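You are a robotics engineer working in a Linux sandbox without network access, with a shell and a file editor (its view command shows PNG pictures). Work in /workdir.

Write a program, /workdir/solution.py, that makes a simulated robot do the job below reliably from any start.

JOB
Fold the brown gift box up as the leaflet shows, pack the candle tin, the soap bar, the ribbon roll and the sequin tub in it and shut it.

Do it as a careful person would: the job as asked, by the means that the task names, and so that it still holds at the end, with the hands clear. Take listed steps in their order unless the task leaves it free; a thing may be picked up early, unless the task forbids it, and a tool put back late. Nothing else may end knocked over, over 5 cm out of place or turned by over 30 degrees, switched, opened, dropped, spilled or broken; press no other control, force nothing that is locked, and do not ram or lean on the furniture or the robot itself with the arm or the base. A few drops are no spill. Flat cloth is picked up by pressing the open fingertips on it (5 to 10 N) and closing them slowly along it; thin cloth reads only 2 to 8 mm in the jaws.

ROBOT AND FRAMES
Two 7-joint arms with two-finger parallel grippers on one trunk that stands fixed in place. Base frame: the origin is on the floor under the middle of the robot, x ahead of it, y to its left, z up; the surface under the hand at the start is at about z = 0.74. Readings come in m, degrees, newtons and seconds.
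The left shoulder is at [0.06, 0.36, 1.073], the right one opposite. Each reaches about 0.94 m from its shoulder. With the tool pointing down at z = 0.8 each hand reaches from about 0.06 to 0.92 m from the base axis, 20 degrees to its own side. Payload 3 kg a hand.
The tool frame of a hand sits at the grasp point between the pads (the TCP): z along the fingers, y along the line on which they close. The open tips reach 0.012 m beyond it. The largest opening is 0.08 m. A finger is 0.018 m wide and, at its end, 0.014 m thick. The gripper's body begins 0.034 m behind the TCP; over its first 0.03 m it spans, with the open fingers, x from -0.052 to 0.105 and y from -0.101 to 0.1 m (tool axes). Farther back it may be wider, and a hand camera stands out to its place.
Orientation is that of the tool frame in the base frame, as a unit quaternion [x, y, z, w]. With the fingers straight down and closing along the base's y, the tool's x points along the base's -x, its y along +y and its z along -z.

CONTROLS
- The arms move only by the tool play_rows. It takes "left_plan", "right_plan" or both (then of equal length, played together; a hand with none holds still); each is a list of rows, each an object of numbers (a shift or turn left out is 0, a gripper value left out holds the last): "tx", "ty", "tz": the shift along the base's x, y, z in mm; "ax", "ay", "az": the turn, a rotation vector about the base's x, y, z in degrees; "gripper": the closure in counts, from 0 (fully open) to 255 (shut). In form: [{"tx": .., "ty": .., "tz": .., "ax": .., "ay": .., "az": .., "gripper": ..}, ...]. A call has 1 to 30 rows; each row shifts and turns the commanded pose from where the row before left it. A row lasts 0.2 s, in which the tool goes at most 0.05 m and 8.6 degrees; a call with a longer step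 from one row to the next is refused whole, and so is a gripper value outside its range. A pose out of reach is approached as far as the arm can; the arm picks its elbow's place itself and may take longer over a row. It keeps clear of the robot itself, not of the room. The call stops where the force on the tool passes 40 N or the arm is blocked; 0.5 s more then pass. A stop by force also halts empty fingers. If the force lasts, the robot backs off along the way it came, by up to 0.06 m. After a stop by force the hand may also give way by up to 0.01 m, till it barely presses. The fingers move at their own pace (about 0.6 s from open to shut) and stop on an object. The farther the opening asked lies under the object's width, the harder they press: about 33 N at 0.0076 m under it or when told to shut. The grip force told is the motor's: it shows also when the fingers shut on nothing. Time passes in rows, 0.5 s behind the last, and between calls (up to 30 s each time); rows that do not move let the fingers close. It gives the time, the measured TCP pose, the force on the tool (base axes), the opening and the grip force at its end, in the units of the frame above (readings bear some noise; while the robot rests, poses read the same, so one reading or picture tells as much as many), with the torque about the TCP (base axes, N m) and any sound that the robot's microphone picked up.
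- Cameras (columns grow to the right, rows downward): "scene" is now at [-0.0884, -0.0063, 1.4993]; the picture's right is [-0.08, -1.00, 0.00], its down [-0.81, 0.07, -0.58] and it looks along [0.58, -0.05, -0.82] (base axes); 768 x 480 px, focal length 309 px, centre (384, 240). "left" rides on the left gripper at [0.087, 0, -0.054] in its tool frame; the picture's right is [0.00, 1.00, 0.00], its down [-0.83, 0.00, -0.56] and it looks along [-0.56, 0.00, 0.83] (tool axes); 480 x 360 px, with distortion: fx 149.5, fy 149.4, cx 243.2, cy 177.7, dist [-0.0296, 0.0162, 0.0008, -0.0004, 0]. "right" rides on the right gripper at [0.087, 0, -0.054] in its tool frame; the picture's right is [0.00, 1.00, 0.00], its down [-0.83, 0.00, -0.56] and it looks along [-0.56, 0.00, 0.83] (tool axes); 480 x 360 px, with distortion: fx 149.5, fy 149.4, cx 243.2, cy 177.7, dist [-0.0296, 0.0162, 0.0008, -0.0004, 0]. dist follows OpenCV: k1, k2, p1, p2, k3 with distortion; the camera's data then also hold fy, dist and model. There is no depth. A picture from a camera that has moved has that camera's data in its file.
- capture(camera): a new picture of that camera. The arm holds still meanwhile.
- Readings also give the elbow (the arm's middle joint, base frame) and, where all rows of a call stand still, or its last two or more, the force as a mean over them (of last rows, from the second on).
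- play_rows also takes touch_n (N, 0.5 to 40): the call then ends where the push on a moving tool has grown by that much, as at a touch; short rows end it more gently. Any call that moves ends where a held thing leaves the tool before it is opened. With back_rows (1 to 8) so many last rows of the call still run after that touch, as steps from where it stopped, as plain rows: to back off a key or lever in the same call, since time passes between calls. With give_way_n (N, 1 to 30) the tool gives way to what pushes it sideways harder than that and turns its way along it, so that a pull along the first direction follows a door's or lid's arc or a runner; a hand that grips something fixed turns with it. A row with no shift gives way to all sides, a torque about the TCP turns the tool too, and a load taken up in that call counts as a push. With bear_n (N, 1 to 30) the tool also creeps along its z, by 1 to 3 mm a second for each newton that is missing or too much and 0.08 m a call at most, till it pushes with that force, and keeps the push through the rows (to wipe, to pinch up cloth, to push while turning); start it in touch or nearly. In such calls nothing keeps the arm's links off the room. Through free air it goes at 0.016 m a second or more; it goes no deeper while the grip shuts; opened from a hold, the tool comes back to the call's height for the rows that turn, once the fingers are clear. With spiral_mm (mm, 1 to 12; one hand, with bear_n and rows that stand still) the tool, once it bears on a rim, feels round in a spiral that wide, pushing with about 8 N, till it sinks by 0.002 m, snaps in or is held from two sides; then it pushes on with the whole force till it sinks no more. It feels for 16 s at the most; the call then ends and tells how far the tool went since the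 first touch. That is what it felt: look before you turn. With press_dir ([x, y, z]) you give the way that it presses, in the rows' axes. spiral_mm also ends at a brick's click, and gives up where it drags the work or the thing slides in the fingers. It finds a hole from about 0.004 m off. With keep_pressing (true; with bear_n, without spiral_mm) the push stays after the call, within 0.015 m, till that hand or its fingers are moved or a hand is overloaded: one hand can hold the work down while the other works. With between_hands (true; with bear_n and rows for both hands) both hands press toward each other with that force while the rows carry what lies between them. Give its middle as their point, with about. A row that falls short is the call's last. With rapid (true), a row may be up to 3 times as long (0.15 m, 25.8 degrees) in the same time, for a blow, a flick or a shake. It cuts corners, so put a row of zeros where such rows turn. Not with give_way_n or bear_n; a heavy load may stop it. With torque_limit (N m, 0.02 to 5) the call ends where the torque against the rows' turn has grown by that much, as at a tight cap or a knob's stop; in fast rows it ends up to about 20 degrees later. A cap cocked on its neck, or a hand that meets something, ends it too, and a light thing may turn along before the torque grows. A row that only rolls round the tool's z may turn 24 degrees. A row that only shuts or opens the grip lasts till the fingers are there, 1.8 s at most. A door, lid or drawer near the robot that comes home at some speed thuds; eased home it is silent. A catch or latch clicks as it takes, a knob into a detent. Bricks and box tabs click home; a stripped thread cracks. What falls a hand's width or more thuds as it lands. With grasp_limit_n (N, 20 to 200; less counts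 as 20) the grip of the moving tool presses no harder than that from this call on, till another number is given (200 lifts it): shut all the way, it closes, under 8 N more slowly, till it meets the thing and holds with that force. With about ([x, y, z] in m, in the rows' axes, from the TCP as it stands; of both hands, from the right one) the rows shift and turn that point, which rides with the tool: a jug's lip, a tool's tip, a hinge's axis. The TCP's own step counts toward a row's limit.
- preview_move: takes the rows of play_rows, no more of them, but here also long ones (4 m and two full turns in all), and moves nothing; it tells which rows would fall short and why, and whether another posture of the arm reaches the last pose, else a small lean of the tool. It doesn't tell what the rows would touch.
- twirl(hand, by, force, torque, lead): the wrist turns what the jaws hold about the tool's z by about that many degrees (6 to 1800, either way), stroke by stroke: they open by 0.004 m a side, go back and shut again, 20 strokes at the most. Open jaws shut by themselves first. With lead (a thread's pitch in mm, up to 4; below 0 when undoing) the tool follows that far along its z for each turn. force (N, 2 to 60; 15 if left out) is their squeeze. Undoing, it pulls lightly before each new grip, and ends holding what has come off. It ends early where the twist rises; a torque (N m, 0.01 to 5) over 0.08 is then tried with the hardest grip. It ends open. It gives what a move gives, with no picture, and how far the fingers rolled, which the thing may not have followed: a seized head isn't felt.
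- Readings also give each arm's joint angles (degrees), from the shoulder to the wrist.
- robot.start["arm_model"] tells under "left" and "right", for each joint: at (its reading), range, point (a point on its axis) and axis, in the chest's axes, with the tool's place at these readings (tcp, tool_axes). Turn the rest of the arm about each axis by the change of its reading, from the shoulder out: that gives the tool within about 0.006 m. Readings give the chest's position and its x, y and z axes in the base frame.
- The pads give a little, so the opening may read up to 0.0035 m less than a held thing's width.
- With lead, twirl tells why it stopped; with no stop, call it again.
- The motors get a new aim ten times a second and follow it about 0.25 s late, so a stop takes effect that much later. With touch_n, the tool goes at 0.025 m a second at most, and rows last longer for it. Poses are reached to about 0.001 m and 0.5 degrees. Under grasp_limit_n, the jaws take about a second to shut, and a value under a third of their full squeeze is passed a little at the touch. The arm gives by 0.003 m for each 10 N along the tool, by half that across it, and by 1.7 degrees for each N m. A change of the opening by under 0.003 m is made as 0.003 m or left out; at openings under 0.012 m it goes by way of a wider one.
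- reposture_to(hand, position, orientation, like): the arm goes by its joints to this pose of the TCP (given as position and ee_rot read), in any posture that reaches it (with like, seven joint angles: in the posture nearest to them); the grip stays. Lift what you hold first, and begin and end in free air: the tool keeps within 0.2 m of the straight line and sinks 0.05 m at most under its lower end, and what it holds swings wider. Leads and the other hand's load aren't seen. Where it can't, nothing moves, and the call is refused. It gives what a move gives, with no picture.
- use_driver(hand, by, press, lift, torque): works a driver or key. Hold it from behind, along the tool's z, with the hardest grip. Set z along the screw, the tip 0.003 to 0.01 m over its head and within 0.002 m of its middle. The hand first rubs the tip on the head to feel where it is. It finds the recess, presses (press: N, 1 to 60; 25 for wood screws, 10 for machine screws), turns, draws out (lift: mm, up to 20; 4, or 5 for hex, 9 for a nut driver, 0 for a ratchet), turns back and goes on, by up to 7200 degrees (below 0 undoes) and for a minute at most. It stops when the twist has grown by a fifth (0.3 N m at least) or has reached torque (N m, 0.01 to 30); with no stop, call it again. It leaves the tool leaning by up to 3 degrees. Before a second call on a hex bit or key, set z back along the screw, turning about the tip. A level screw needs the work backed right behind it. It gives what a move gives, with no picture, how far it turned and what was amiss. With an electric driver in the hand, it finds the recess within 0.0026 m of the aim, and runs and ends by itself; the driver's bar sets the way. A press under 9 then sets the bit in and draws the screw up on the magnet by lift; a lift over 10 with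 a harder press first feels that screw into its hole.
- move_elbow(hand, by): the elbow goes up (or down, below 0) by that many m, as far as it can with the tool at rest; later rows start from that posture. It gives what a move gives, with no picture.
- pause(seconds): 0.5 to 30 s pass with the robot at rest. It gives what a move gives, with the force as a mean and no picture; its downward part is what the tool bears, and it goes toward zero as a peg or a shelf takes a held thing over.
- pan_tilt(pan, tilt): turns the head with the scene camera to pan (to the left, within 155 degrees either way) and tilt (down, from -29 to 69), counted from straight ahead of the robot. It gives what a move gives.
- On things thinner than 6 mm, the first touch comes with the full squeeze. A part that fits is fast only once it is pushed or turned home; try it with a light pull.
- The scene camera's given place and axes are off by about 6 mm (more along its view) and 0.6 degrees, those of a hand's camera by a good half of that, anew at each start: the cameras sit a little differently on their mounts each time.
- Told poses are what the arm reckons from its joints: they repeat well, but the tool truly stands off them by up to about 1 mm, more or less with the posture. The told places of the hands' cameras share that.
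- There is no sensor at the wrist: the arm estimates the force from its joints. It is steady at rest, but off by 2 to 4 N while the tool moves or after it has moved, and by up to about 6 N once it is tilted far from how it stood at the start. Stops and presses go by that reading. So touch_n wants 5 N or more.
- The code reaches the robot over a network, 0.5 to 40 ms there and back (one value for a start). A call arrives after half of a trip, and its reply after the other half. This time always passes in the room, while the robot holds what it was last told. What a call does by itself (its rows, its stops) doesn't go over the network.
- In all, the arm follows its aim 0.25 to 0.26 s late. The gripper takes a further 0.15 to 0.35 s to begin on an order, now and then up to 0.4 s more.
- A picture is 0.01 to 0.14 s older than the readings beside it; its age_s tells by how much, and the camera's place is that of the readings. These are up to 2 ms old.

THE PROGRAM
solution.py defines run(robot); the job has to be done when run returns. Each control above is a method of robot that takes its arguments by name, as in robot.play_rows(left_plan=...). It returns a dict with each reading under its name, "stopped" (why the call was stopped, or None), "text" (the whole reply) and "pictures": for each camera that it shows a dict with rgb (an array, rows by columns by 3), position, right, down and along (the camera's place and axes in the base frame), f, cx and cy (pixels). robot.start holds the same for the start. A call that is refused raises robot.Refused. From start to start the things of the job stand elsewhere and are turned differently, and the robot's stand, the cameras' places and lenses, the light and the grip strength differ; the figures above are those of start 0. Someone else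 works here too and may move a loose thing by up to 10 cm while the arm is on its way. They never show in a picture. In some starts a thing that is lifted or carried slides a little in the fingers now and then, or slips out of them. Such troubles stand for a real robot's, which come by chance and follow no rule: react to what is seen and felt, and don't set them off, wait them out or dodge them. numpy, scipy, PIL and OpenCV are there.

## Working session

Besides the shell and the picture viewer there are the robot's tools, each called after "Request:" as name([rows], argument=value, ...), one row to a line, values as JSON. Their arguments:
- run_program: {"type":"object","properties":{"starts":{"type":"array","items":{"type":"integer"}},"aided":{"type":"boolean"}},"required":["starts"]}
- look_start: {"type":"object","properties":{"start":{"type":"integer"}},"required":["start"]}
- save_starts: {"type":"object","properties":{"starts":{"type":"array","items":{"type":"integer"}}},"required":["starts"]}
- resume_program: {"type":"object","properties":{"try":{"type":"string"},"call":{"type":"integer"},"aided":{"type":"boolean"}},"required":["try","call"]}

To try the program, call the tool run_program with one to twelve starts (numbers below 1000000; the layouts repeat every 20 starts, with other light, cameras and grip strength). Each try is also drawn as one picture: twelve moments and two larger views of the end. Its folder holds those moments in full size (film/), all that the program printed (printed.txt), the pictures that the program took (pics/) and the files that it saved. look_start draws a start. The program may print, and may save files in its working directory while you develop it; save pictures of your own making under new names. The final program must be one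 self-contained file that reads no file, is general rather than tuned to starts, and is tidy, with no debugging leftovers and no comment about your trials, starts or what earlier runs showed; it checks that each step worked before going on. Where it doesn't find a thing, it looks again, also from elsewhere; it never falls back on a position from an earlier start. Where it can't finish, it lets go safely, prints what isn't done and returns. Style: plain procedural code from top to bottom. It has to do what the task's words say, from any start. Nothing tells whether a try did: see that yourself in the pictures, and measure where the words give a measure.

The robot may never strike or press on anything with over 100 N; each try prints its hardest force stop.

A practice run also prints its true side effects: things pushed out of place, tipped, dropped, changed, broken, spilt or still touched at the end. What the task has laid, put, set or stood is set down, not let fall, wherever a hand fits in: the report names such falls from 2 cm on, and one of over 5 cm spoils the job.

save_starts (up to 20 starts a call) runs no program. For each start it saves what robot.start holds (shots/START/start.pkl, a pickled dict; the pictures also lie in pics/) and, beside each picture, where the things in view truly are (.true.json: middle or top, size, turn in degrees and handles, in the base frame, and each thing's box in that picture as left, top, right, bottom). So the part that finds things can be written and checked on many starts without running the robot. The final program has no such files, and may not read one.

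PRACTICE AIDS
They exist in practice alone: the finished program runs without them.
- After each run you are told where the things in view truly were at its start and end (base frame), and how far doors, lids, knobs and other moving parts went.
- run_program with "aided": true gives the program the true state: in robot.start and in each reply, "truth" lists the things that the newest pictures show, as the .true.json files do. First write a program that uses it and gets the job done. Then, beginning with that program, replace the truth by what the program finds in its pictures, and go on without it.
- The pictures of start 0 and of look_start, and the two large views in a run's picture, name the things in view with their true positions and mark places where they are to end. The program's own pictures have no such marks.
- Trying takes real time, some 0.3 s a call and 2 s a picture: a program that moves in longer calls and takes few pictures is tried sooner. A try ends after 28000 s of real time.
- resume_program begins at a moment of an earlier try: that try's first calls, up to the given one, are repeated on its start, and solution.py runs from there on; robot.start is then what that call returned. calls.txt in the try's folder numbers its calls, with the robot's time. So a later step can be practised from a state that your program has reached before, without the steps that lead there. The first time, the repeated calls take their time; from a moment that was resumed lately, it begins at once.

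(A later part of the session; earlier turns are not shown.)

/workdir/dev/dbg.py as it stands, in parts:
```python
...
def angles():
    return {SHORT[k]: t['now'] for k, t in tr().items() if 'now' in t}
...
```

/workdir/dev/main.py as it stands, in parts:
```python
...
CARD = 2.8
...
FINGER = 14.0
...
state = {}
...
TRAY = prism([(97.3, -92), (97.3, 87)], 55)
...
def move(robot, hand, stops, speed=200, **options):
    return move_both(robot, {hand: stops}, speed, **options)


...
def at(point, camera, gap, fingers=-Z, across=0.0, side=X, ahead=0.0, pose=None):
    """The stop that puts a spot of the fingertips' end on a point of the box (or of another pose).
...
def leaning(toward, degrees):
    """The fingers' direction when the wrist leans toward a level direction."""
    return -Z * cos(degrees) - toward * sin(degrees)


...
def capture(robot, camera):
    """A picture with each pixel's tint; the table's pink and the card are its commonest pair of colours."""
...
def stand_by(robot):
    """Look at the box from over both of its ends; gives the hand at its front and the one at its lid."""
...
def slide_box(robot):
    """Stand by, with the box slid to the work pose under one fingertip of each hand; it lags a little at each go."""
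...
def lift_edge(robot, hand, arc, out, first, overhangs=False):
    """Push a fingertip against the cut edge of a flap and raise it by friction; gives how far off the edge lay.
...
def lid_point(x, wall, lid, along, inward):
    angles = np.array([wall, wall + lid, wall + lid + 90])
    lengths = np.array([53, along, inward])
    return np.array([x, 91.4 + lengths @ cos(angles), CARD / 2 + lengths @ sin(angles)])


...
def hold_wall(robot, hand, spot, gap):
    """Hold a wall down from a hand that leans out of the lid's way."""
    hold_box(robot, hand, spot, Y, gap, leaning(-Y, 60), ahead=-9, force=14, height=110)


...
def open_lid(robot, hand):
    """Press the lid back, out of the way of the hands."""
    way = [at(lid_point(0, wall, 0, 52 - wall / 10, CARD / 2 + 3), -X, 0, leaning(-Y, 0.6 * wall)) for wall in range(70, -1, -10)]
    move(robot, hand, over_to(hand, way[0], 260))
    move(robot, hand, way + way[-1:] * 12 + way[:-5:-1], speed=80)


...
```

View /tmp/m085.png

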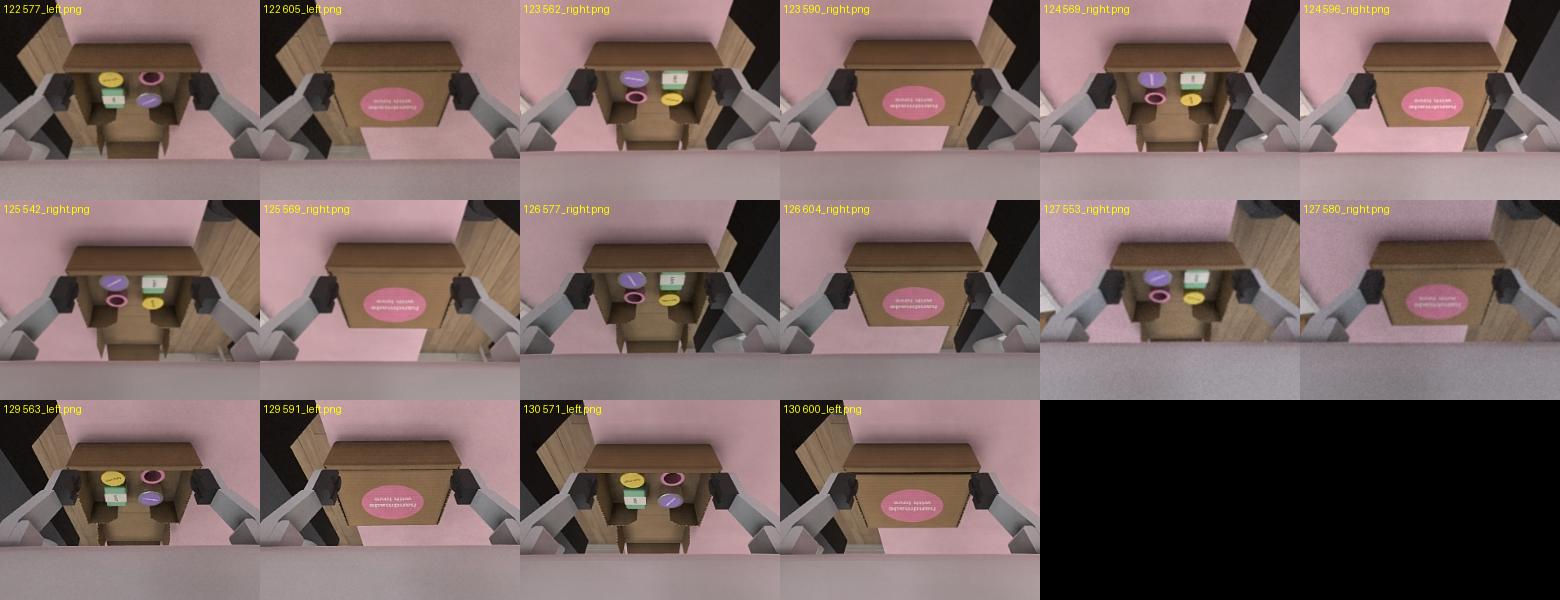

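View /workdir/pics/leaf.png

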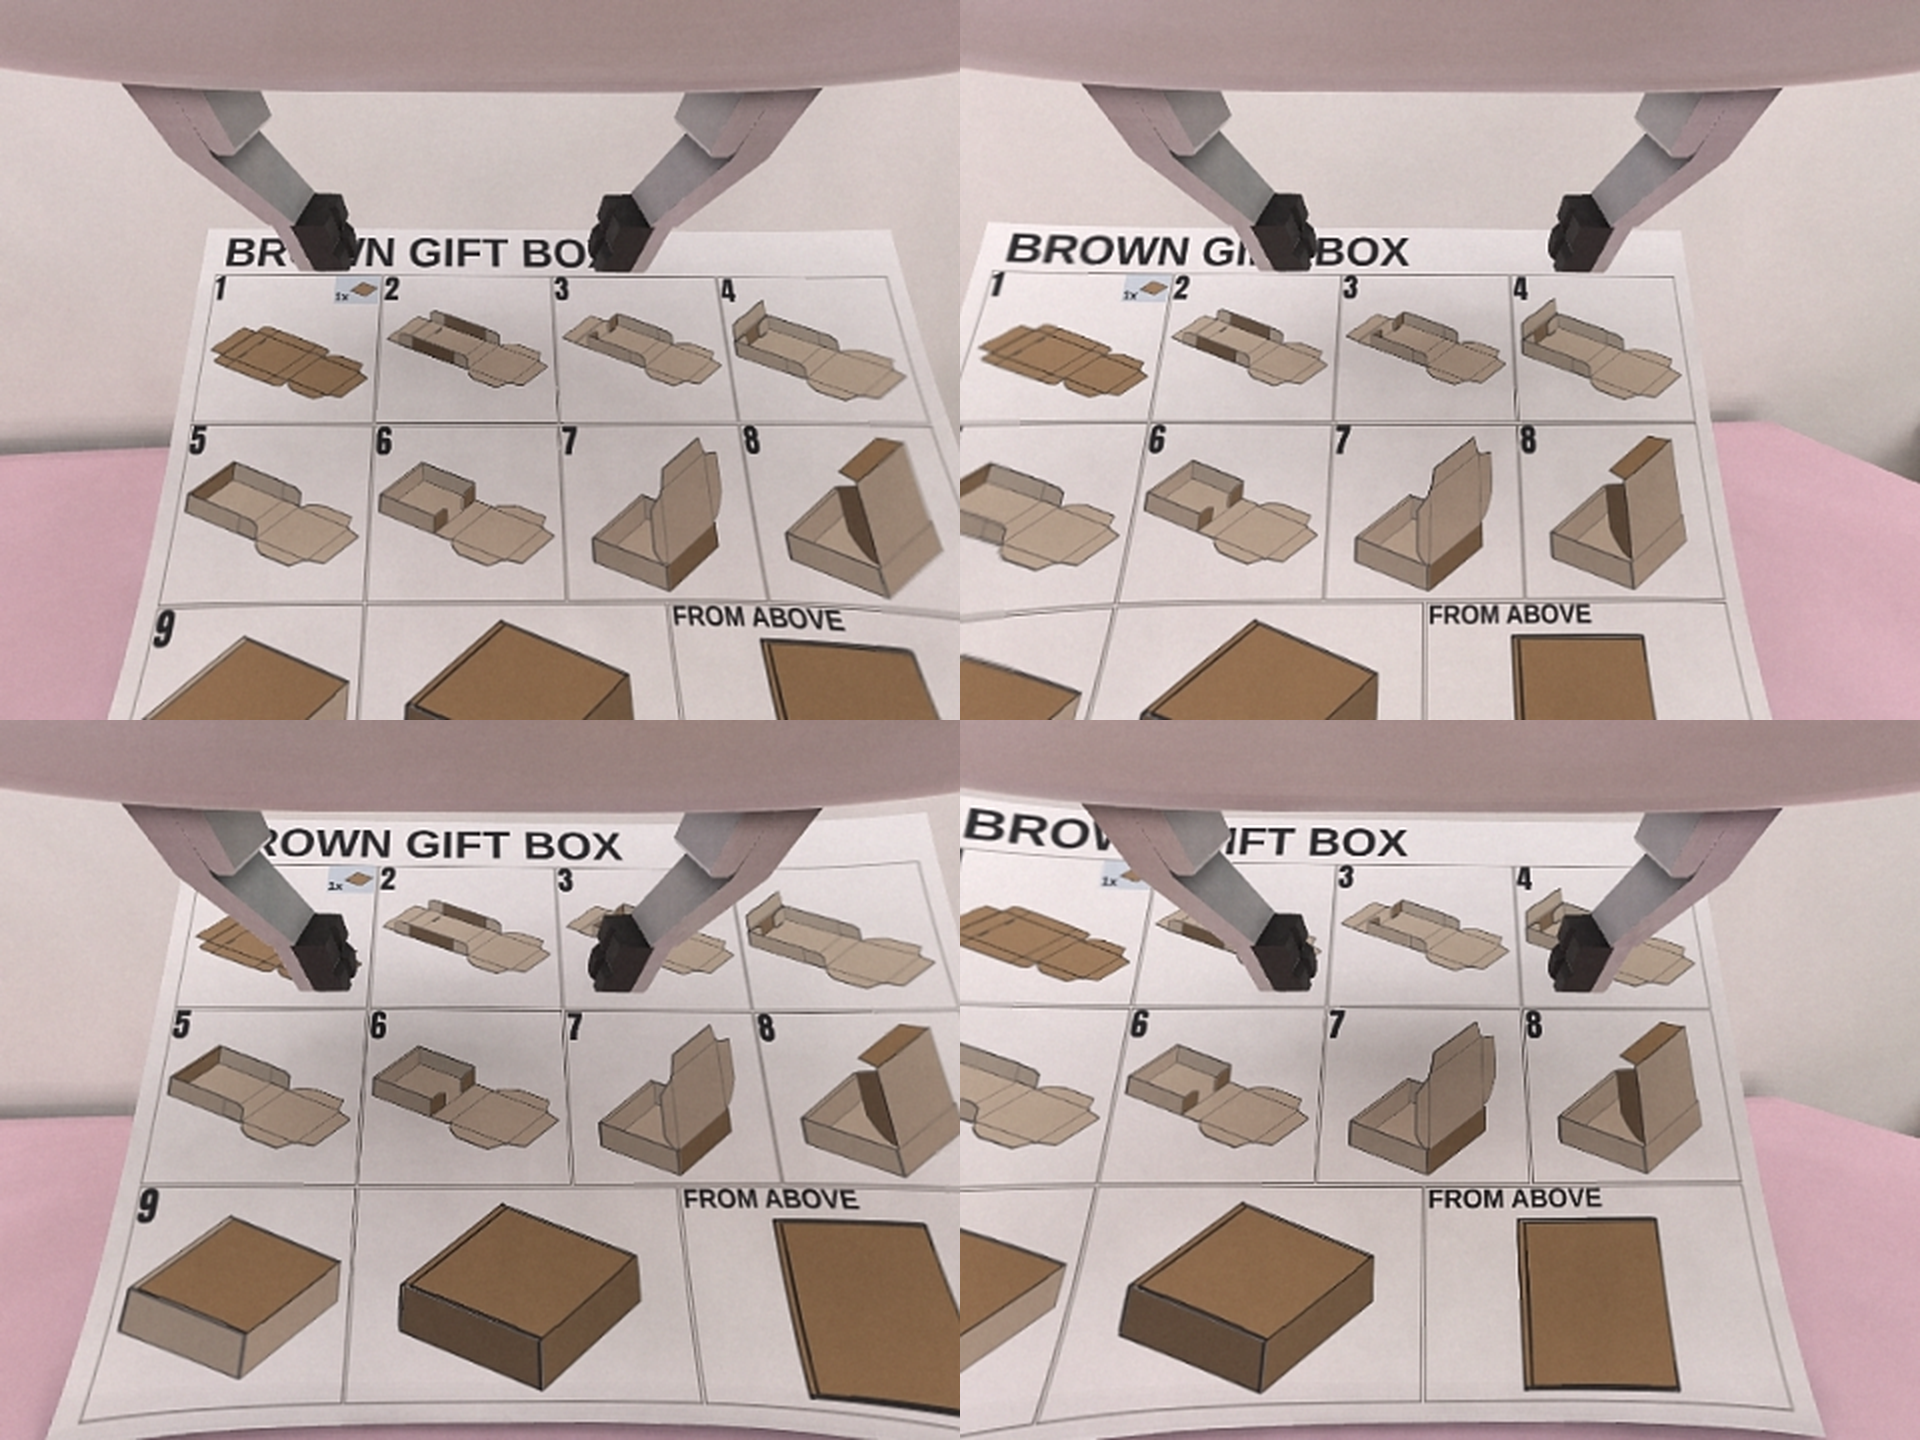

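```bash
cd /workdir && cat dev/build.py && cat dev/dbg.py && cat dev/part.sh dev/brief.sh && ls -d runs/07[6-9]* runs/08[0-3]* | tr '\n' ' '
```

```text
"""build.py [until=K] [maxfails=N] [resume=TRY:STEP] [exp=FILE]"""
import sys, pickle, base64, zlib; sys.path.insert(0,'/workdir/dev')
from kin import load_rec
s = ''.join(open(f'/workdir/dev/{n}.py').read() for n in ('main','kin','dbg'))
for a in sys.argv[1:]:
    k, v = a.split('=')
    if k == 'resume':
        t, step = v.split(':'); r = [r for r in load_rec(f'/workdir/runs/{t}/rec.pkl') if r['kind']=='step' and r['k']==int(step)][0]
        s += f"D.update(first={step}, n={r['n']}, saved={base64.b64encode(zlib.compress(pickle.dumps(r['state'])))!r})\n"; print('resume', t, 'call', r['n'])
    elif k == 'exp': s += open(v).read() + "\nSTEPS[:] = [(s[0], globals()[s[1].__name__], *s[2:]) for s in STEPS]\n"
    else: s += f"D[{k!r}] = {v}\n"
open('/workdir/solution.py','w').write(s)

import pickle, sys, base64, copy, zlib
np.set_printoptions(suppress=True, precision=1, linewidth=200)
_LOG = open('log.txt', 'w'); _REC = open('rec.pkl', 'wb')
def log(*a):
    _LOG.write(' '.join(str(x) for x in a)+'\n'); _LOG.flush()
SHORT = {'left side':'Ls','right side':'Rs','left front ear':'Lfe','right front ear':'Rfe','left back ear':'Lbe','right back ear':'Rbe','front wall':'fw','wall top':'top','inner wall':'in','back wall':'bw','lid':'lid','lid flap':'flap','left lid wing':'Lw','right lid wing':'Rw'}
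D = dict(truth=[], n=0, last={}, fails=0, maxfails=1, until=99, first=0)
def tr():
    return {t['name'].replace('brown gift box', '').strip(): t for t in D['truth']}
def true_pose():
    T = tr()
    M = {'front wall': (0,-91.8), 'back wall': (0,91.4), 'left side': (-96.5,0), 'right side': (96.5,0)}
    flat = lambda *n: all(k in T and abs(T[k]['now'])<3 for k in n)
    if flat('front wall'): M['wall top'] = (0,-144.9)
    if flat('back wall'): M['lid'] = (0,144.4)
    if flat('back wall','lid'): M['lid flap'] = (0,317.2); M['left lid wing'] = (-92,231); M['right lid wing'] = (92,231)
    A = [M[k] for k in M if k in T]; B = [T[k]['pivot'][:2] for k in M if k in T]
    if '' in T: A.append((0,0)); B.append(T['']['centre'][:2])
    if len(A) < 2: return None
    A = np.array(A)@[1,1j]; B = np.array(B)@[1,1j]*1000
    w = np.sum((B-B.mean())*np.conj(A-A.mean())); w /= abs(w)
    o = B.mean()-w*A.mean()
    return np.array([o.real, o.imag, (np.degrees(np.angle(w))+90)%360-90])
def angles():
    return {SHORT[k]: t['now'] for k, t in tr().items() if 'now' in t}
def fmt(v): return '[' + ' '.join(f'{x:.1f}' for x in v) + ']'
def watch(r, plans):
    W = dict(c=(999,'',''), j=(999,''), e=0, s=(0,''))
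    q = {h: np.radians(r[h+'_joint angles']) for h in BASES}
    P = {h: list(fk(h, q[h])) for h in plans}
    for i in range(max(map(len, plans.values()))):
        for h, rows in plans.items():
            P[h][0] = P[h][0] + [rows[i][k] for k in ('tx','ty','tz')]
            P[h][1] = Rotation.from_rotvec([rows[i][k] for k in ('ax','ay','az')], degrees=True).as_matrix() @ P[h][1]
            old = q[h]; q[h], e = ik(h, q[h], *P[h]); W['e'] = max(W['e'], e); W['s'] = max(W['s'], (np.degrees(abs(q[h]-old)).max(), h[0]))
            m = np.degrees(np.minimum(q[h]-LIM[:,0], LIM[:,1]-q[h]))
            if m.min() < W['j'][0]: W['j'] = (m.min(), h[0]+str(m.argmin()+1))
        W['c'] = min(W['c'], clearance(q['left'], q['right']))
    return (' CLR %.0f %s %s' % W['c'] if W['c'][0] < 25 else '') + (' LIM %.0f %s' % W['j'] if W['j'][0] < 8 else '') + (' IKERR %.0f' % W['e'] if W['e'] > 2 else '') + (' SWING %.0f %s' % W['s'] if W['s'][0] > 20 else '')
def where():
    f = sys._getframe(2); names = []
    while f and f.f_code.co_name not in ('attempt', 'run', 'logged'):
        if f.f_code.co_name not in ('move', 'move_both', '<listcomp>', 'call'): names.append(f.f_code.co_name)
        f = f.f_back
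    return '/'.join(names[::-1][-2:])
class Proxy:
    def __init__(s, robot): s.robot = robot; s.Refused = robot.Refused; s.start = robot.start
    def __getattr__(s, name):
        def call(**k):
            plans = {h: k[h+'_plan'] for h in BASES if h+'_plan' in k}
            w = watch(state['reading'], plans) if plans else ''
            try: r = getattr(s.robot, name)(**k)
            except s.Refused as e:
                log('  !! REFUSED', name, e); raise
            D['n'] += 1
            if 'truth' in r: D['truth'] = (D['truth'] if name == 'capture' and D.get('prev') == 'capture' else []) + r['truth']
            D['prev'] = name
            if name == 'capture':
                pickle.dump(dict(n=D['n'], kind='capture', camera=k['camera'], truth=r.get('truth'), where=where(), state={a: b for a, b in state.items() if a in ('pink','mount','box','edge','bodies','items')}), _REC); _REC.flush()
                return r
            line = f"{D['n']} {where()} t={r['time']:.0f}"
            o, F = frame_of(state.get('box', (0,0,0)))
            for h in plans:
                line += f" {h[0]} {fmt(F.T@(1000*np.array(r[h+'_position'])-o))} F{fmt(F.T@r[h+'_force'])} w={r[h+'_gripper_width']*1000:.1f}"
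            for h in BASES.keys()-plans:
                if np.linalg.norm(np.array(r[h+'_force'])-D['last'].get(h, 0)) > 5: line += f" (hold F{fmt(F.T@r[h+'_force'])})"; D['last'][h] = np.array(r[h+'_force'])
            for h in plans: D['last'][h] = np.array(r[h+'_force'])
            if 'hand' in k: line += f" {k['hand']} {fmt(state['reading'][k['hand']+'_joint angles'])} -> {fmt(r[k['hand']+'_joint angles'])} {fmt(1000*np.array(r[k['hand']+'_position'])-state['aim'][k['hand']][0])}"
            for a, v in sorted(angles().items()):
                if abs(v-D['last'].get(a, 0)) > 1.4: line += f' {a}={v:.0f}'; D['last'][a] = v
            tp = true_pose()
            if tp is not None and 'box' in state and np.any(abs(tp-D['last'].get('pose', 0)) > (2,2,1)):
                line += f" box{fmt(tp-state['box'])}"; D['last']['pose'] = tp
            if tr().get('', {}).get('tilt', 0) > 1: line += f" tilt={tr()['']['tilt']}"
            for n in ITEMS:
                if n in tr():
                    c = np.array(tr()[n]['centre'])*1000
                    if np.linalg.norm(c-D['last'].get(n, c)) > 2: line += f" {n[:4]}{fmt(F.T@(c-o))}/{tr()[n]['tilt']}"
                    D['last'][n] = c
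            log(line + w + ' | ' + ' '.join(h[0]+str(np.rint(r[h+'_joint angles']).astype(int).tolist()).replace(',','') for h in plans))
            extra = [l for l in r['text'].split('\n') if not l.startswith(('time','left_','right_','chest','head','left joints','right joints','taken','stops so far'))]
            if extra: log('  !!', extra)
            return r
        return call
_track, _spot, _attempt, _run = track_box, spot_item, attempt, run
def track_box(hands, *a):
    d = _track(hands, *a); tp = true_pose()
    if d is None: log(f'  spot box{len(hands)} False'); return d
    log(f"  track{len(hands)} moved {off_by(TRAY, d):.1f} pose {fmt(d)}" + (f" err {fmt(d-tp)}" if tp is not None else ''), *[f'{a}={v:.0f}' for a, v in sorted(angles().items()) if abs(v) > 2.5 and abs(v-90) > 1.5])
    return d
def spot_item(pictures, name):
    ok = _spot(pictures, name); s = f'  spot {name} {ok}'
    if ok: s += f" {fmt(state['items'][name])}"
    if ok and name in tr():
        e = state['items'][name] - [*np.array(tr()[name]['centre'][:2])*1000, tr()[name]['yaw']]; e[2] = (e[2]+90)%180-90
        s += f" err {fmt(e[:2+(name=='soap bar')])}"
    log(s); return ok
_share = card_share
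def card_share(picture, points):
    s = _share(picture, points); log(f'  card share {s:.2f}'); return s
class Enough(BaseException): pass
def attempt(robot, step, *details):
    k = [i for i, s in enumerate(STEPS) if (s[1].__name__, s[2:]) == (step.__name__, details)][0]
    if k < D['first']: return None
    if k == D['first'] and 'saved' in D:
        state.update(pickle.loads(zlib.decompress(base64.b64decode(D['saved']))))
    pickle.dump(dict(n=D['n'], kind='step', k=k, state=dict(state, reading={a: b for a, b in state['reading'].items() if a not in ('pictures',)})), _REC); _REC.flush()
    if k > D['until']: raise Enough
    def logged(robot, *details):
        if D['fails'] >= D['maxfails']: raise Enough
        log(f'== {k}', step.__name__, *details)
        try: ok = step(robot, *details) or D.get('dry')
        except (Trouble, robot.Refused) as e:
            log('== TROUBLE', e); D['fails'] += 1; raise
        if not ok: log('== FAILED'); D['fails'] += 1
        return ok
    return _attempt(robot, logged, *details)
def run(robot):
    robot = Proxy(robot); D['truth'] = robot.start.get('truth', [])
    if 'saved' in D: robot.start = pickle.loads(zlib.decompress(base64.b64decode(D['saved'])))['reading']
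    try: _run(robot)
    except Enough: pass
    if not D.get('dry'):
        for c in ('left', 'right', 'scene'): robot.capture(camera=c)
    log('== end', angles())
#!/bin/bash
# part.sh RUN START STEP: one step's log
awk -v k=$3 '/^== [0-9]/{on=($2==k)} on' /workdir/runs/$1_start$2/log.txt | awk '/stand_by|\/rise|let_go/ && !/CLR|LIM|IKERR|box\[|[a-zA-Z][a-vx-z]=|[a-zA-Z]w=|\]\// {next} {print}' | sed -E 's/^([0-9]+) [a-z_]+\//\1 /; s/\(the readings are.*//; s/ t=[0-9]+//' | sed 's/ |.*//' | cut -c1-190
#!/bin/bash
# brief.sh [run]: what stands out in each try of a run
r=${1:-$(ls /workdir/runs | tail -1 | cut -d_ -f1)}
for d in /workdir/runs/${r}_start*; do python3 - $d <<'P'
import sys,re
d=sys.argv[1]; print('##',d.split('/')[-1]); step=''; shown=''; prev=''; shares=[]
def out(s):
    global shown
    if shown!=step: print(step); shown=step
    print('  ',re.sub(r'^(\d+) [a-z_]+/',r'\1 ',s.strip())[:200])
clr={}
for l in open(d+'/log.txt'):
    if re.match(r'== \d',l): step=l.strip()
    elif l.startswith('== end'): print(l.strip().replace("'",''), 'shares',*shares, 'CLR', {k:v for k,v in clr.items() if v[0]<6})
    elif l.startswith('=='): out(l)
    elif '!!' in l and not re.search('as much as was asked|left the tool|heard: click, click\'',l): out(prev); out(l[:150]); l=''
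    elif 'card share' in l: shares.append(l.split()[-1])
    elif l.startswith('  track'):
        m=re.search(r'moved ([\d.]+).*?(?:err \[(.*?)\])?( |$)',l); e=re.search(r'err \[(.*?)\]',l)
        e=[abs(float(v)) for v in e[1].split()] if e else [0,0,0]
        if (float(m[1])>7 and 'slide' not in step) or 'track2' in l and (max(e[:2])>2 or e[2]>0.7): out(l)
    elif 'spot' in l and 'False' in l: out(l)
    elif re.search(r'LIM [0-2] |IKERR',l): out(l)
    m=re.search(r'CLR (-?\d+) (\S+) (\S+)',l)
    if m: k=step.split()[1]; clr[k]=min(clr.get(k,(99,)),(int(m[1]),m[2],m[3]))
    if not l.startswith('=='): prev=l
P
done
runs/076_start14 runs/076_start17 runs/076_start2 runs/076_start3 runs/076_start6 runs/077_start1 runs/077_start5 runs/077_start6 runs/077_start9 runs/078_start28 runs/078_start32 runs/079_start23 runs/079_start31 runs/079_start33 runs/079_start35 runs/079_start36 runs/079_start38 runs/079_start39 runs/080_start31 runs/081_start31 runs/082_start100 runs/082_start101 runs/082_start102 runs/082_start103 runs/082_start104 runs/082_start105 runs/082_start106 runs/082_start107 runs/082_start109 runs/082_start110 runs/083_start100 runs/083_start114 runs/083_start117 
```

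```bash
cd /workdir && dev/part.sh 083 114 13 | cut -c1-200; dev/part.sh 083 114 14 | cut -c1-200;  dev/part.sh 083 114 19 | cut -c1-200 | head -14
```

```text
== 13 fold_flap
  track2 moved 0.3 pose [591.9 -52.5 2.2] err [0.6 0.2 -0.0]
328 hold r [-0.6 31.3 23.2] F[-1.6 0.3 -0.5] w=0.0
329 hold r [-0.8 31.4 15.3] F[-0.1 0.9 5.4] w=0.0
330 hold l [-0.1 299.3 23.2] F[0.4 -0.8 -0.8] w=0.0
331 hold l [-0.3 299.5 15.2] F[-0.5 0.1 5.3] w=0.0
332 slide_box l [5.0 299.9 15.3] F[-2.3 -1.4 7.5] w=0.0 r [0.5 32.0 15.3] F[-1.7 -3.8 6.3] w=0.0 box[0.7 0.7 -0.1]
  track2 moved 1.4 pose [594.3 -50.9 1.1] err [0.3 -0.4 0.0]
340 hold r [0.2 141.3 26.0] F[-0.5 -1.1 0.0] w=80.0
341 hold r [-0.2 141.0 16.4] F[-1.7 -0.6 12.3] w=79.8
342 hold_box r [-0.2 140.9 15.9] F[-1.2 -1.9 19.5] w=79.7
  track1 moved 0.7 pose [594.1 -51.4 1.1] err [0.5 -0.9 0.1]
344 lift_edge l [64.5 384.9 18.0] F[1.1 1.2 -1.2] w=0.0
345 lift_edge l [65.1 384.9 12.9] F[-0.9 1.4 4.5] w=0.0
346 lift_edge l [64.9 375.1 12.8] F[1.6 4.0 -0.5] w=0.0
347 lift_edge l [64.9 374.7 12.8] F[1.1 10.1 -0.4] w=0.0
348 lift_edge l [65.4 370.6 30.1] F[1.4 10.4 -2.2] w=0.0 flap=23
349 lift_edge l [64.7 380.0 15.7] F[0.5 -0.3 -0.2] w=0.0 flap=8
350 lift_edge l [65.4 379.9 12.9] F[-0.4 0.1 2.5] w=0.0
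351 lift_edge l [64.7 374.2 13.1] F[-0.2 1.5 -0.4] w=0.0
352 lift_edge l [64.6 372.8 12.8] F[-2.6 8.7 1.9] w=0.0
353 lift_edge l [64.6 349.4 50.7] F[1.1 3.1 -2.9] w=0.0 flap=66
354 crease l [65.0 307.0 38.2] F[0.7 4.2 0.5] w=0.0 flap=135 CLR 10 8.10 8.25
355 crease l [65.0 307.0 38.2] F[0.6 4.2 0.3] w=0.0 CLR 10 8.10 8.25
356 crease l [64.3 341.5 77.7] F[0.3 0.8 -0.2] w=0.0 flap=79 CLR 15 8.10 8.25
357 pinch l [65.9 317.2 42.4] F[1.0 0.6 -0.3] w=55.8 CLR 7 8.10 8.25
358 set_jaws l [65.3 317.2 41.9] F[-0.9 -1.8 -1.4] w=2.6 flap=89 CLR 8 8.10 8.25
359 set_jaws l [65.9 316.9 41.9] F[1.6 0.3 -0.8] w=39.7 flap=79 CLR 7 8.10 8.25
  track2 moved 4.4 pose [592.0 -52.8 0.5] err [0.3 -0.3 -0.3] flap=79
== 14 raise_back_wall
369 stand_by r [-0.5 -240.6 142.9] F[-1.3 -0.8 0.2] w=80.0 box[-0.3 0.2 0.3]
  track2 moved 0.7 pose [592.1 -52.9 0.8] err [0.4 -0.3 -0.0] flap=79
375 hold r [-96.2 -57.9 110.6] F[-0.3 -3.1 1.2] w=0.0
376 hold r [-95.9 -57.9 75.3] F[-0.2 -3.1 0.3] w=0.0
377 hold r [-96.4 -58.2 67.7] F[-1.5 -2.5 14.3] w=0.0
378 hold_box r [-96.5 -58.3 67.7] F[-1.4 -2.5 14.4] w=0.0
  track1 moved 1.1 pose [592.0 -53.9 0.7] err [0.3 -1.2 -0.1] flap=79
380 raise_back_wall l [-92.5 273.6 36.7] F[0.9 1.0 -1.0] w=30.2
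381 set_jaws l [-92.4 273.7 36.9] F[1.3 0.2 -0.8] w=2.9
382 raise_back_wall l [-92.1 241.0 111.2] F[1.0 -0.6 1.9] w=2.9 lid=6
383 set_jaws l [-92.6 241.1 110.5] F[-0.6 0.1 0.0] w=29.9 lid=-1
384 raise_back_wall l [0.3 369.9 200.0] F[-0.1 1.9 0.4] w=0.0 bw=18
385 raise_back_wall l [1.1 369.9 21.2] F[-0.1 1.6 0.3] w=0.0
386 raise_back_wall l [-3.5 134.4 204.1] F[1.3 2.4 -1.6] w=0.0 lid=10
387 raise_back_wall l [-0.1 68.3 190.3] F[-0.6 4.3 -1.1] w=0.0 lid=17
  card share 1.00
389 raise_back_wall l [0.6 310.9 50.0] F[1.6 1.2 -0.2] w=0.0 lid=3
390 raise_back_wall l [0.1 370.2 20.8] F[-0.2 2.8 0.2] w=0.0 bw=35
391 open_lid l [0.1 113.1 103.7] F[2.5 0.9 0.0] w=0.0
392 open_lid l [-0.7 192.7 35.0] F[2.0 1.0 -1.6] w=0.0 bw=0 lid=1
393 open_lid l [-0.0 174.4 67.7] F[0.4 0.1 -0.7] w=0.0
== 19 shut_lid
  track2 moved 0.5 pose [592.7 -51.7 0.6] err [0.6 1.0 -0.1] flap=79
509 hold r [0.5 -97.4 111.4] F[-0.2 -3.6 -0.8] w=69.8
510 hold r [0.1 -97.4 77.8] F[1.5 -3.8 -0.5] w=69.8
511 hold r [0.1 -99.3 68.0] F[-0.6 -2.9 7.9] w=69.8
512 hold_box r [-1.0 -99.3 67.8] F[0.7 -5.4 12.9] w=69.8
  track1 moved 3.5 pose [592.3 -54.8 0.4] err [0.0 -2.0 -0.2] flap=79
514 shut_lid l [0.4 369.9 200.0] F[1.0 0.5 -0.1] w=0.0
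515 shut_lid l [0.9 369.6 20.5] F[0.2 0.9 1.0] w=0.0
516 shut_lid l [-3.3 134.2 204.2] F[1.4 1.8 -0.6] w=0.0 lid=12
517 shut_lid l [0.4 80.2 64.5] F[-0.6 3.1 1.3] w=79.5 bw=90 lid=63
518 shut_lid l [0.1 71.9 68.2] F[0.3 2.4 -0.8] w=79.7
519 tuck r [0.2 -136.9 90.8] F[-0.3 -3.9 -0.7] w=69.8
520 shut_lid l [0.0 66.2 66.2] F[1.3 2.2 -0.6] w=79.7 lid=70 box[-1.7 -7.5 0.0] cand[32.9 -39.6 16.0]/0 soap[-40.1 -36.8 15.0]/0 ribb[32.7 34.4 13.0]/0 sequ[-39.3 33.2 15.0]/0
```

```bash
cd /workdir && for s in 100 114 117; do echo "## $s"; awk '/^== 14/{on=1} on' runs/083_start$s/log.txt | grep -oE "^[0-9]+ [a-z_/]+|bw=[-0-9]+" | awk '/bw=/{print prev, $0} {prev=$0}' | tr '\n' ';' | cut -c1-500; echo; done
cat > /tmp/e.py <<'E'

def on_flap(wall, lean, along=219):
    return at(lid_point(0, wall, wall / 4.5, along, -CARD / 2), -Y, 0, leaning(Y, lean), ahead=9)

def fold_near_wing(robot):
    front, back = slide_box(robot)
    hold_wall(robot, front, (0, -91.5, 55), 70)
    state["bodies"] = {"tray": TRAY}
    walls = [0, 0.5, 1, 1.5, 2, 3, 4, 5, 6, 8, 10, 12, 15, 18, 21]
    arc = [on_flap(w, np.interp(w, (4, 21), (-2, 45)), np.interp(w, (0, 4, 21), (219, 217, 211))) for w in walls]
    lift_edge(robot, back, arc, Y, 7)
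    capture(robot, "scene")
    for stage in ((30, 55, 207), (45, 55, 203), (62, 50, 200), (75, 45, 195), (90, 35, 190)):
        move(robot, back, [on_flap(*stage)], speed=100)
        capture(robot, "scene")
    capture(robot, front)
    move(robot, back, [on_flap(*s) for s in ((75, 45, 195), (62, 50, 200), (45, 55, 203), (30, 55, 207), (20, 55, 207), (20, 55, 260))], speed=100)
    capture(robot, "scene")
    open_lid(robot, back)
    capture(robot, "scene")
    stand_by(robot)
    capture(robot, "scene")
    log(angles())
    return True
E
python3 dev/build.py resume=083_start117:11 until=11 exp=/tmp/e.py
```

```text
## 100
376 raise_back_wall bw=18;383 raise_back_wall/open_lid bw=34;384 raise_back_wall/open_lid bw=2;513 shut_lid bw=90;518 shut_lid bw=89;520 shut_lid bw=90;521 shut_lid bw=88;

## 114
384 raise_back_wall bw=18;390 raise_back_wall bw=35;392 raise_back_wall/open_lid bw=0;517 shut_lid bw=90;525 shut_lid bw=88;

## 117
386 raise_back_wall bw=18;392 raise_back_wall bw=35;394 raise_back_wall/open_lid bw=1;554 shut_lid bw=90;559 shut_lid bw=88;561 shut_lid bw=90;562 shut_lid bw=88;

resume 083_start117 call 264
```

Request:
resume_program(try="083_start117", call=264, aided=true)

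```text
start 117: the program ran to its end; ended at 531 s after 23 calls; force stops 1, the hardest at 42 N; side effects: none; picture: runs/086_start117/film.png
truly, at the start (base frame, m): brown gift box middle [0.442, 0.016, 0.741], turned -3.0 degrees; candle tin middle [0.344, -0.355, 0.753], turned 4.0 degrees; brown gift box inside top [0.442, 0.017, 0.743], turned -3.0 degrees; soap bar middle [0.635, -0.272, 0.752], turned 105.0 degrees; ribbon roll middle [0.364, 0.415, 0.75], turned 76.0 degrees; sequin tub middle [0.593, 0.411, 0.752], turned 85.0 degrees; brown gift box inner wall middle [0.433, -0.162, 0.741], turned to -0.0 degrees (shut 90.0, open 0.0); brown gift box right front ear middle [0.559, -0.108, 0.741], turned to -0.0 degrees (shut 90.0, open 0.0); brown gift box wall top middle [0.435, -0.132, 0.741], turned to -0.0 degrees (shut 90.0, open 0.0); brown gift box right lid wing middle [0.566, 0.245, 0.741], turned to 0.0 degrees (shut 90.0, open 0.0); brown gift box lid middle [0.453, 0.247, 0.741], turned to 0.0 degrees (shut 90.0, open 0.0); brown gift box front wall middle [0.436, -0.102, 0.741], turned to -0.0 degrees (shut 90.0, open 0.0); brown gift box lid flap middle [0.458, 0.355, 0.741], turned to 0.0 degrees (shut 90.0, open 0.0); brown gift box back wall middle [0.447, 0.134, 0.741], turned to -0.0 degrees (shut 90.0, open 0.0); brown gift box right back ear middle [0.57, 0.127, 0.741], turned to 0.0 degrees (shut 90.0, open 0.0); brown gift box left lid wing middle [0.34, 0.256, 0.741], turned to 0.0 degrees (shut 90.0, open 0.0)
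truly, at the end (base frame, m): brown gift box middle [0.355, -0.001, 0.742], turned -1.0 degrees; candle tin middle [0.344, -0.355, 0.753], turned 4.0 degrees; brown gift box inside top [0.355, 0.001, 0.743], turned -1.0 degrees; ribbon roll middle [0.368, 0.511, 0.75], turned 75.0 degrees; sequin tub middle [0.593, 0.511, 0.752], turned 85.0 degrees; brown gift box wall top middle [0.353, -0.09, 0.795], turned to 90.1 degrees (shut 90.0, open 0.0); brown gift box front wall middle [0.353, -0.093, 0.768], turned to 89.5 degrees (shut 90.0, open 0.0); brown gift box inner wall middle [0.353, -0.086, 0.768], turned to 89.1 degrees (shut 90.0, open 0.0); brown gift box lid flap middle [0.361, 0.339, 0.742], turned to -0.0 degrees (shut 90.0, open 0.0); brown gift box left side middle [0.258, 0.001, 0.768], turned to 90.4 degrees (shut 90.0, open 0.0); brown gift box right side middle [0.451, -0.003, 0.768], turned to 90.0 degrees (shut 90.0, open 0.0); brown gift box lid middle [0.359, 0.23, 0.742], turned to 0.0 degrees (shut 90.0, open 0.0); brown gift box left lid wing middle [0.247, 0.236, 0.742], turned to 0.1 degrees (shut 90.0, open 0.0); brown gift box right lid wing middle [0.472, 0.231, 0.742], turned to 0.1 degrees (shut 90.0, open 0.0); brown gift box left back ear middle [0.289, 0.089, 0.768], turned to 89.4 degrees (shut 90.0, open 0.0); brown gift box right back ear middle [0.423, 0.086, 0.768], turned to 90.1 degrees (shut 90.0, open 0.0)
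truly, parts that move: brown gift box inner wall turns from 90 (shut) to 0 (open) degrees: -0 at the start, -0 to 108.7 on the way, 89.1 at the end; brown gift box right front ear turns from 90 (shut) to 0 (open) degrees: -0 at the start, -70.2 to 155.9 on the way, 89.6 at the end; brown gift box wall top turns from 90 (shut) to 0 (open) degrees: -0 at the start, -0 to 97.3 on the way, 90.1 at the end; brown gift box right lid wing turns from 90 (shut) to 0 (open) degrees: 0 at the start, 0 to 0.1 on the way, 0.1 at the end; brown gift box lid turns from 90 (shut) to 0 (open) degrees: 0 at the start, 0 to 0.1 on the way, 0 at the end; brown gift box front wall turns from 90 (shut) to 0 (open) degrees: -0 at the start, -0 to 89.9 on the way, 89.5 at the end; brown gift box lid flap turns from 90 (shut) to 0 (open) degrees: 0 at the start, 0 to 0 on the way, -0 at the end; brown gift box back wall turns from 90 (shut) to 0 (open) degrees: -0 at the start, -0.1 to 0.5 on the way, -0.1 at the end
```

```bash
cd /workdir && dev/part.sh 086 117 11
```

```text
== 11 fold_near_wing
265 stand_by l [19.1 370.4 161.9] F[-0.3 0.5 -0.4] w=79.7 (hold F[-0.5 0.3 17.4]) Lbe=89 Lfe=90 Ls=90 Rbe=90 Rfe=90 Rs=90 fw=90 in=89 top=90 box[-1.2 0.4 -0.1] LIM 5 l4
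266 stand_by r [1.1 -239.6 141.8] F[2.2 1.2 -0.2] w=80.0 LIM 6 r4
267 stand_by l [20.9 300.5 162.0] F[0.6 1.5 1.9] w=79.7 r [-0.3 -169.4 142.2] F[1.5 0.8 0.2] w=80.0 LIM 5 l4
  track2 moved 1.1 pose [355.1 -1.2 -1.0] err [0.7 -0.4 0.1]
272 hold r [-1.3 -97.1 110.9] F[1.9 -2.8 1.8] w=70.1
273 hold r [-1.1 -96.8 77.9] F[0.9 -1.5 2.7] w=70.1
274 hold r [-1.1 -97.1 69.3] F[1.4 -0.3 16.5] w=70.1
275 hold_box r [-1.1 -97.0 69.3] F[1.9 -1.4 14.0] w=70.1
  track1 moved 0.2 pose [355.1 -1.4 -1.0] err [0.6 -0.5 0.1]
277 lift_edge l [-0.5 379.9 90.3] F[-0.3 1.2 0.4] w=0.0 LIM 5 l4
278 lift_edge l [-0.3 379.5 18.6] F[-0.1 1.9 0.2] w=0.0 LIM 5 l7 SWING 22 l
279 lift_edge l [0.0 379.5 12.5] F[-1.3 3.8 9.5] w=0.0 LIM 7 l4
280 lift_edge l [-0.5 371.2 14.9] F[0.1 1.3 0.8] w=9.9 (hold F[1.1 -1.8 2.7]) LIM 6 l7
  !! ['stopped in row 3 (left hand): the force on the tool passed its limit at 42 N 
== TROUBLE a hand met something
283 set_jaws l [-0.4 371.3 13.1] F[-1.0 1.0 0.8] w=40.0 LIM 7 l7
284 rise l [-0.7 371.8 128.8] F[1.4 2.9 -0.1] w=40.0 LIM 5 l4 SWING 23 l
== end {'top': 90.1, 'fw': 89.5, 'in': 89.1, 'Lfe': 89.6, 'Rfe': 89.6, 'flap': -0.0, 'Ls': 90.4, 'Rs': 90.0, 'lid': 0.0, 'Lw': 0.1, 'Rw': 0.1, 'Lbe': 89.4, 'Rbe': 90.1}
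```

```bash
cd /workdir && cat > /tmp/e.py <<'E'

def on_flap(wall, lean, along=219):
    return at(lid_point(0, wall, wall / 4.5, along, -CARD / 2), -X, 0, leaning(Y, lean), -FINGER, Y)

def fold_near_wing(robot):
    front, back = slide_box(robot)
    hold_wall(robot, front, (0, -91.5, 55), 70)
    state["bodies"] = {"tray": TRAY}
    walls = [0, 0.5, 1, 1.5, 2, 3, 4, 5, 6, 8, 10, 12, 15, 18, 21]
    arc = [on_flap(w, np.interp(w, (4, 21), (-2, 45)), np.interp(w, (0, 4, 21), (219, 217, 213))) for w in walls]
    lift_edge(robot, back, arc, Y, 7)
    capture(robot, "scene")
    for stage in ((30, 55, 207), (45, 55, 203), (62, 50, 200), (75, 45, 195), (90, 35, 190)):
        move(robot, back, [on_flap(*stage)], speed=100)
        capture(robot, "scene")
    capture(robot, front)
    move(robot, back, [on_flap(*s) for s in ((75, 45, 195), (62, 50, 200), (45, 55, 203), (30, 55, 207), (20, 45, 207), (20, 45, 260))], speed=100)
    capture(robot, "scene")
    open_lid(robot, back)
    capture(robot, "scene")
    stand_by(robot)
    capture(robot, "scene")
    log(angles())
    return True
E
python3 dev/build.py resume=083_start117:11 until=11 exp=/tmp/e.py
```

```text
resume 083_start117 call 264
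```

Request:
resume_program(try="083_start117", call=264, aided=true)

```text
start 117: the program ran to its end; ended at 582 s after 55 calls; force stops 1, the hardest at 40 N; side effects: none; picture: runs/087_start117/film.png
truly, at the start (base frame, m): brown gift box middle [0.442, 0.016, 0.741], turned -3.0 degrees; candle tin middle [0.344, -0.355, 0.753], turned 4.0 degrees; brown gift box inside top [0.442, 0.017, 0.743], turned -3.0 degrees; soap bar middle [0.635, -0.272, 0.752], turned 105.0 degrees; ribbon roll middle [0.364, 0.415, 0.75], turned 76.0 degrees; sequin tub middle [0.593, 0.411, 0.752], turned 85.0 degrees; brown gift box inner wall middle [0.433, -0.162, 0.741], turned to -0.0 degrees (shut 90.0, open 0.0); brown gift box right front ear middle [0.559, -0.108, 0.741], turned to -0.0 degrees (shut 90.0, open 0.0); brown gift box wall top middle [0.435, -0.132, 0.741], turned to -0.0 degrees (shut 90.0, open 0.0); brown gift box right lid wing middle [0.566, 0.245, 0.741], turned to 0.0 degrees (shut 90.0, open 0.0); brown gift box lid middle [0.453, 0.247, 0.741], turned to 0.0 degrees (shut 90.0, open 0.0); brown gift box front wall middle [0.436, -0.102, 0.741], turned to -0.0 degrees (shut 90.0, open 0.0); brown gift box lid flap middle [0.458, 0.355, 0.741], turned to 0.0 degrees (shut 90.0, open 0.0); brown gift box back wall middle [0.447, 0.134, 0.741], turned to -0.0 degrees (shut 90.0, open 0.0); brown gift box right back ear middle [0.57, 0.127, 0.741], turned to 0.0 degrees (shut 90.0, open 0.0); brown gift box left lid wing middle [0.34, 0.256, 0.741], turned to 0.0 degrees (shut 90.0, open 0.0)
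truly, at the end (base frame, m): brown gift box middle [0.355, -0.001, 0.742], turned -1.0 degrees; candle tin middle [0.344, -0.355, 0.753], turned 4.0 degrees; brown gift box inside top [0.355, 0.001, 0.743], turned -1.0 degrees; soap bar middle [0.637, -0.359, 0.752], turned 90.0 degrees; ribbon roll middle [0.368, 0.511, 0.75], turned 75.0 degrees; sequin tub middle [0.593, 0.511, 0.752], turned 85.0 degrees; brown gift box wall top middle [0.353, -0.09, 0.795], turned to 89.6 degrees (shut 90.0, open 0.0); brown gift box front wall middle [0.353, -0.093, 0.768], turned to 89.5 degrees (shut 90.0, open 0.0); brown gift box inner wall middle [0.353, -0.086, 0.768], turned to 89.6 degrees (shut 90.0, open 0.0); brown gift box lid flap middle [0.361, 0.337, 0.764], turned to 0.9 degrees (shut 90.0, open 0.0); brown gift box lid middle [0.359, 0.23, 0.751], turned to 6.5 degrees (shut 90.0, open 0.0); brown gift box right lid wing middle [0.472, 0.231, 0.752], turned to 0.1 degrees (shut 90.0, open 0.0); brown gift box left lid wing middle [0.246, 0.235, 0.752], turned to 0.1 degrees (shut 90.0, open 0.0); brown gift box right side middle [0.451, -0.003, 0.768], turned to 90.0 degrees (shut 90.0, open 0.0); brown gift box left side middle [0.258, 0.001, 0.768], turned to 90.4 degrees (shut 90.0, open 0.0); brown gift box back wall middle [0.357, 0.117, 0.742], turned to -0.0 degrees (shut 90.0, open 0.0)
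truly, parts that move: brown gift box inner wall turns from 90 (shut) to 0 (open) degrees: -0 at the start, -0 to 89.6 on the way, 89.6 at the end; brown gift box right front ear turns from 90 (shut) to 0 (open) degrees: -0 at the start, -0 to 89.6 on the way, 89.6 at the end; brown gift box wall top turns from 90 (shut) to 0 (open) degrees: -0 at the start, -0 to 90.1 on the way, 89.6 at the end; brown gift box right lid wing turns from 90 (shut) to 0 (open) degrees: 0 at the start, 0 to 0.1 on the way, 0.1 at the end; brown gift box lid turns from 90 (shut) to 0 (open) degrees: 0 at the start, 0 to 92.7 on the way, 6.5 at the end; brown gift box front wall turns from 90 (shut) to 0 (open) degrees: -0 at the start, -0 to 90.5 on the way, 89.5 at the end; brown gift box lid flap turns from 90 (shut) to 0 (open) degrees: 0 at the start, 0 to 7.9 on the way, 0.9 at the end; brown gift box back wall turns from 90 (shut) to 0 (open) degrees: -0 at the start, -0.1 to -0 on the way, -0 at the end
```

```bash
cd /workdir && dev/part.sh 087 117 11 | tail -n +9
```

```text
275 hold_box r [-1.6 -97.8 69.1] F[2.8 -2.4 12.3] w=69.8
  track1 moved 0.7 pose [355.5 -1.6 -1.0] err [0.8 -0.8 0.2]
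277 lift_edge l [0.6 384.5 18.8] F[-0.3 2.0 1.2] w=0.0 LIM 5 l4
278 lift_edge l [0.6 384.8 12.6] F[-2.3 2.8 10.4] w=0.0 LIM 6 l4
279 lift_edge l [-0.0 375.1 12.9] F[-0.3 10.4 4.3] w=0.0 LIM 6 l4
280 lift_edge l [0.4 371.6 12.8] F[-0.5 13.1 6.1] w=0.0 box[-1.2 -3.1 -0.2] LIM 6 l4
281 lift_edge l [0.6 369.7 12.9] F[-1.0 18.3 5.4] w=0.0 (hold F[1.3 -9.1 10.6]) LIM 6 l4
282 lift_edge l [0.7 365.5 34.4] F[-1.4 18.6 1.2] w=0.0 (hold F[-0.2 -15.2 12.3]) lid=6 box[-1.2 -7.8 -0.2] LIM 5 l4
283 lift_edge l [-0.0 374.3 14.8] F[0.1 1.1 0.3] w=0.0 (hold F[1.4 -4.8 10.4]) lid=-0 box[-1.2 -1.8 -0.2] LIM 5 l4
284 lift_edge l [1.1 374.5 12.7] F[1.0 3.0 5.0] w=0.0 LIM 6 l4
285 lift_edge l [0.8 373.6 12.9] F[1.9 4.3 2.4] w=0.0 LIM 6 l4
286 lift_edge l [0.5 370.9 12.8] F[-4.8 16.8 12.0] w=0.0 LIM 6 l4
287 lift_edge l [0.4 369.9 12.6] F[-2.7 19.1 4.5] w=0.0 (hold F[1.3 -10.4 11.1]) box[-1.7 -4.8 -0.1] LIM 6 l4
288 lift_edge l [1.2 344.9 110.9] F[1.1 9.5 3.3] w=0.0 flap=8 lid=26 LIM 5 l4 SWING 22 l
290 fold_near_wing l [1.1 322.4 146.5] F[-0.9 4.7 1.4] w=0.0 flap=5 lid=33
292 fold_near_wing l [0.6 264.3 199.4] F[1.1 3.5 0.4] w=0.0 lid=49
294 fold_near_wing l [0.8 207.5 228.8] F[-0.1 2.4 1.3] w=0.0 (hold F[1.2 -4.7 4.6]) flap=4 lid=67 box[-1.1 -2.6 -0.4]
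  !! ['stopped in row 5 (right hand): the force on the tool passed its limit at 40 N 
295 fold_near_wing r [1.0 -99.1 68.0] F[1.8 -8.4 16.2] w=70.1
296 fold_near_wing l [0.2 185.4 238.1] F[-0.4 2.0 0.6] w=0.0 lid=71
298 fold_near_wing l [0.7 119.4 245.1] F[0.1 3.9 1.7] w=0.0 flap=2
300 fold_near_wing l [1.0 46.4 236.1] F[-0.1 3.3 6.4] w=0.0 lid=93
303 fold_near_wing l [1.1 397.3 123.1] F[0.2 1.7 0.4] w=0.0 lid=25
305 open_lid l [0.9 113.5 103.4] F[0.5 1.9 -0.1] w=0.0
306 open_lid l [-0.1 192.0 34.6] F[-0.9 1.9 -0.4] w=0.0 lid=6 box[-0.8 -0.5 0.1]
307 open_lid l [-0.1 174.6 66.4] F[0.1 2.5 -0.7] w=0.0
311 stand_by l [20.4 299.9 161.3] F[-0.0 1.3 0.3] w=79.7 r [1.4 -168.6 141.2] F[2.1 -0.2 0.2] w=80.0 LIM 6 r4
  track2 moved 0.8 pose [355.6 -1.4 -1.2] err [1.0 -0.5 -0.2] lid=6
{'top': 89.6, 'fw': 89.5, 'in': 89.6, 'flap': 0.9, 'lid': 6.5, 'Rw': 0.1, 'Lw': 0.1, 'Rs': 90.0, 'Ls': 90.4, 'bw': -0.0}
== end {'top': 89.6, 'fw': 89.5, 'in': 89.6, 'flap': 0.9, 'lid': 6.5, 'Rw': 0.1, 'Lw': 0.1, 'Rs': 90.0, 'Ls': 90.4, 'bw': -0.0}
```

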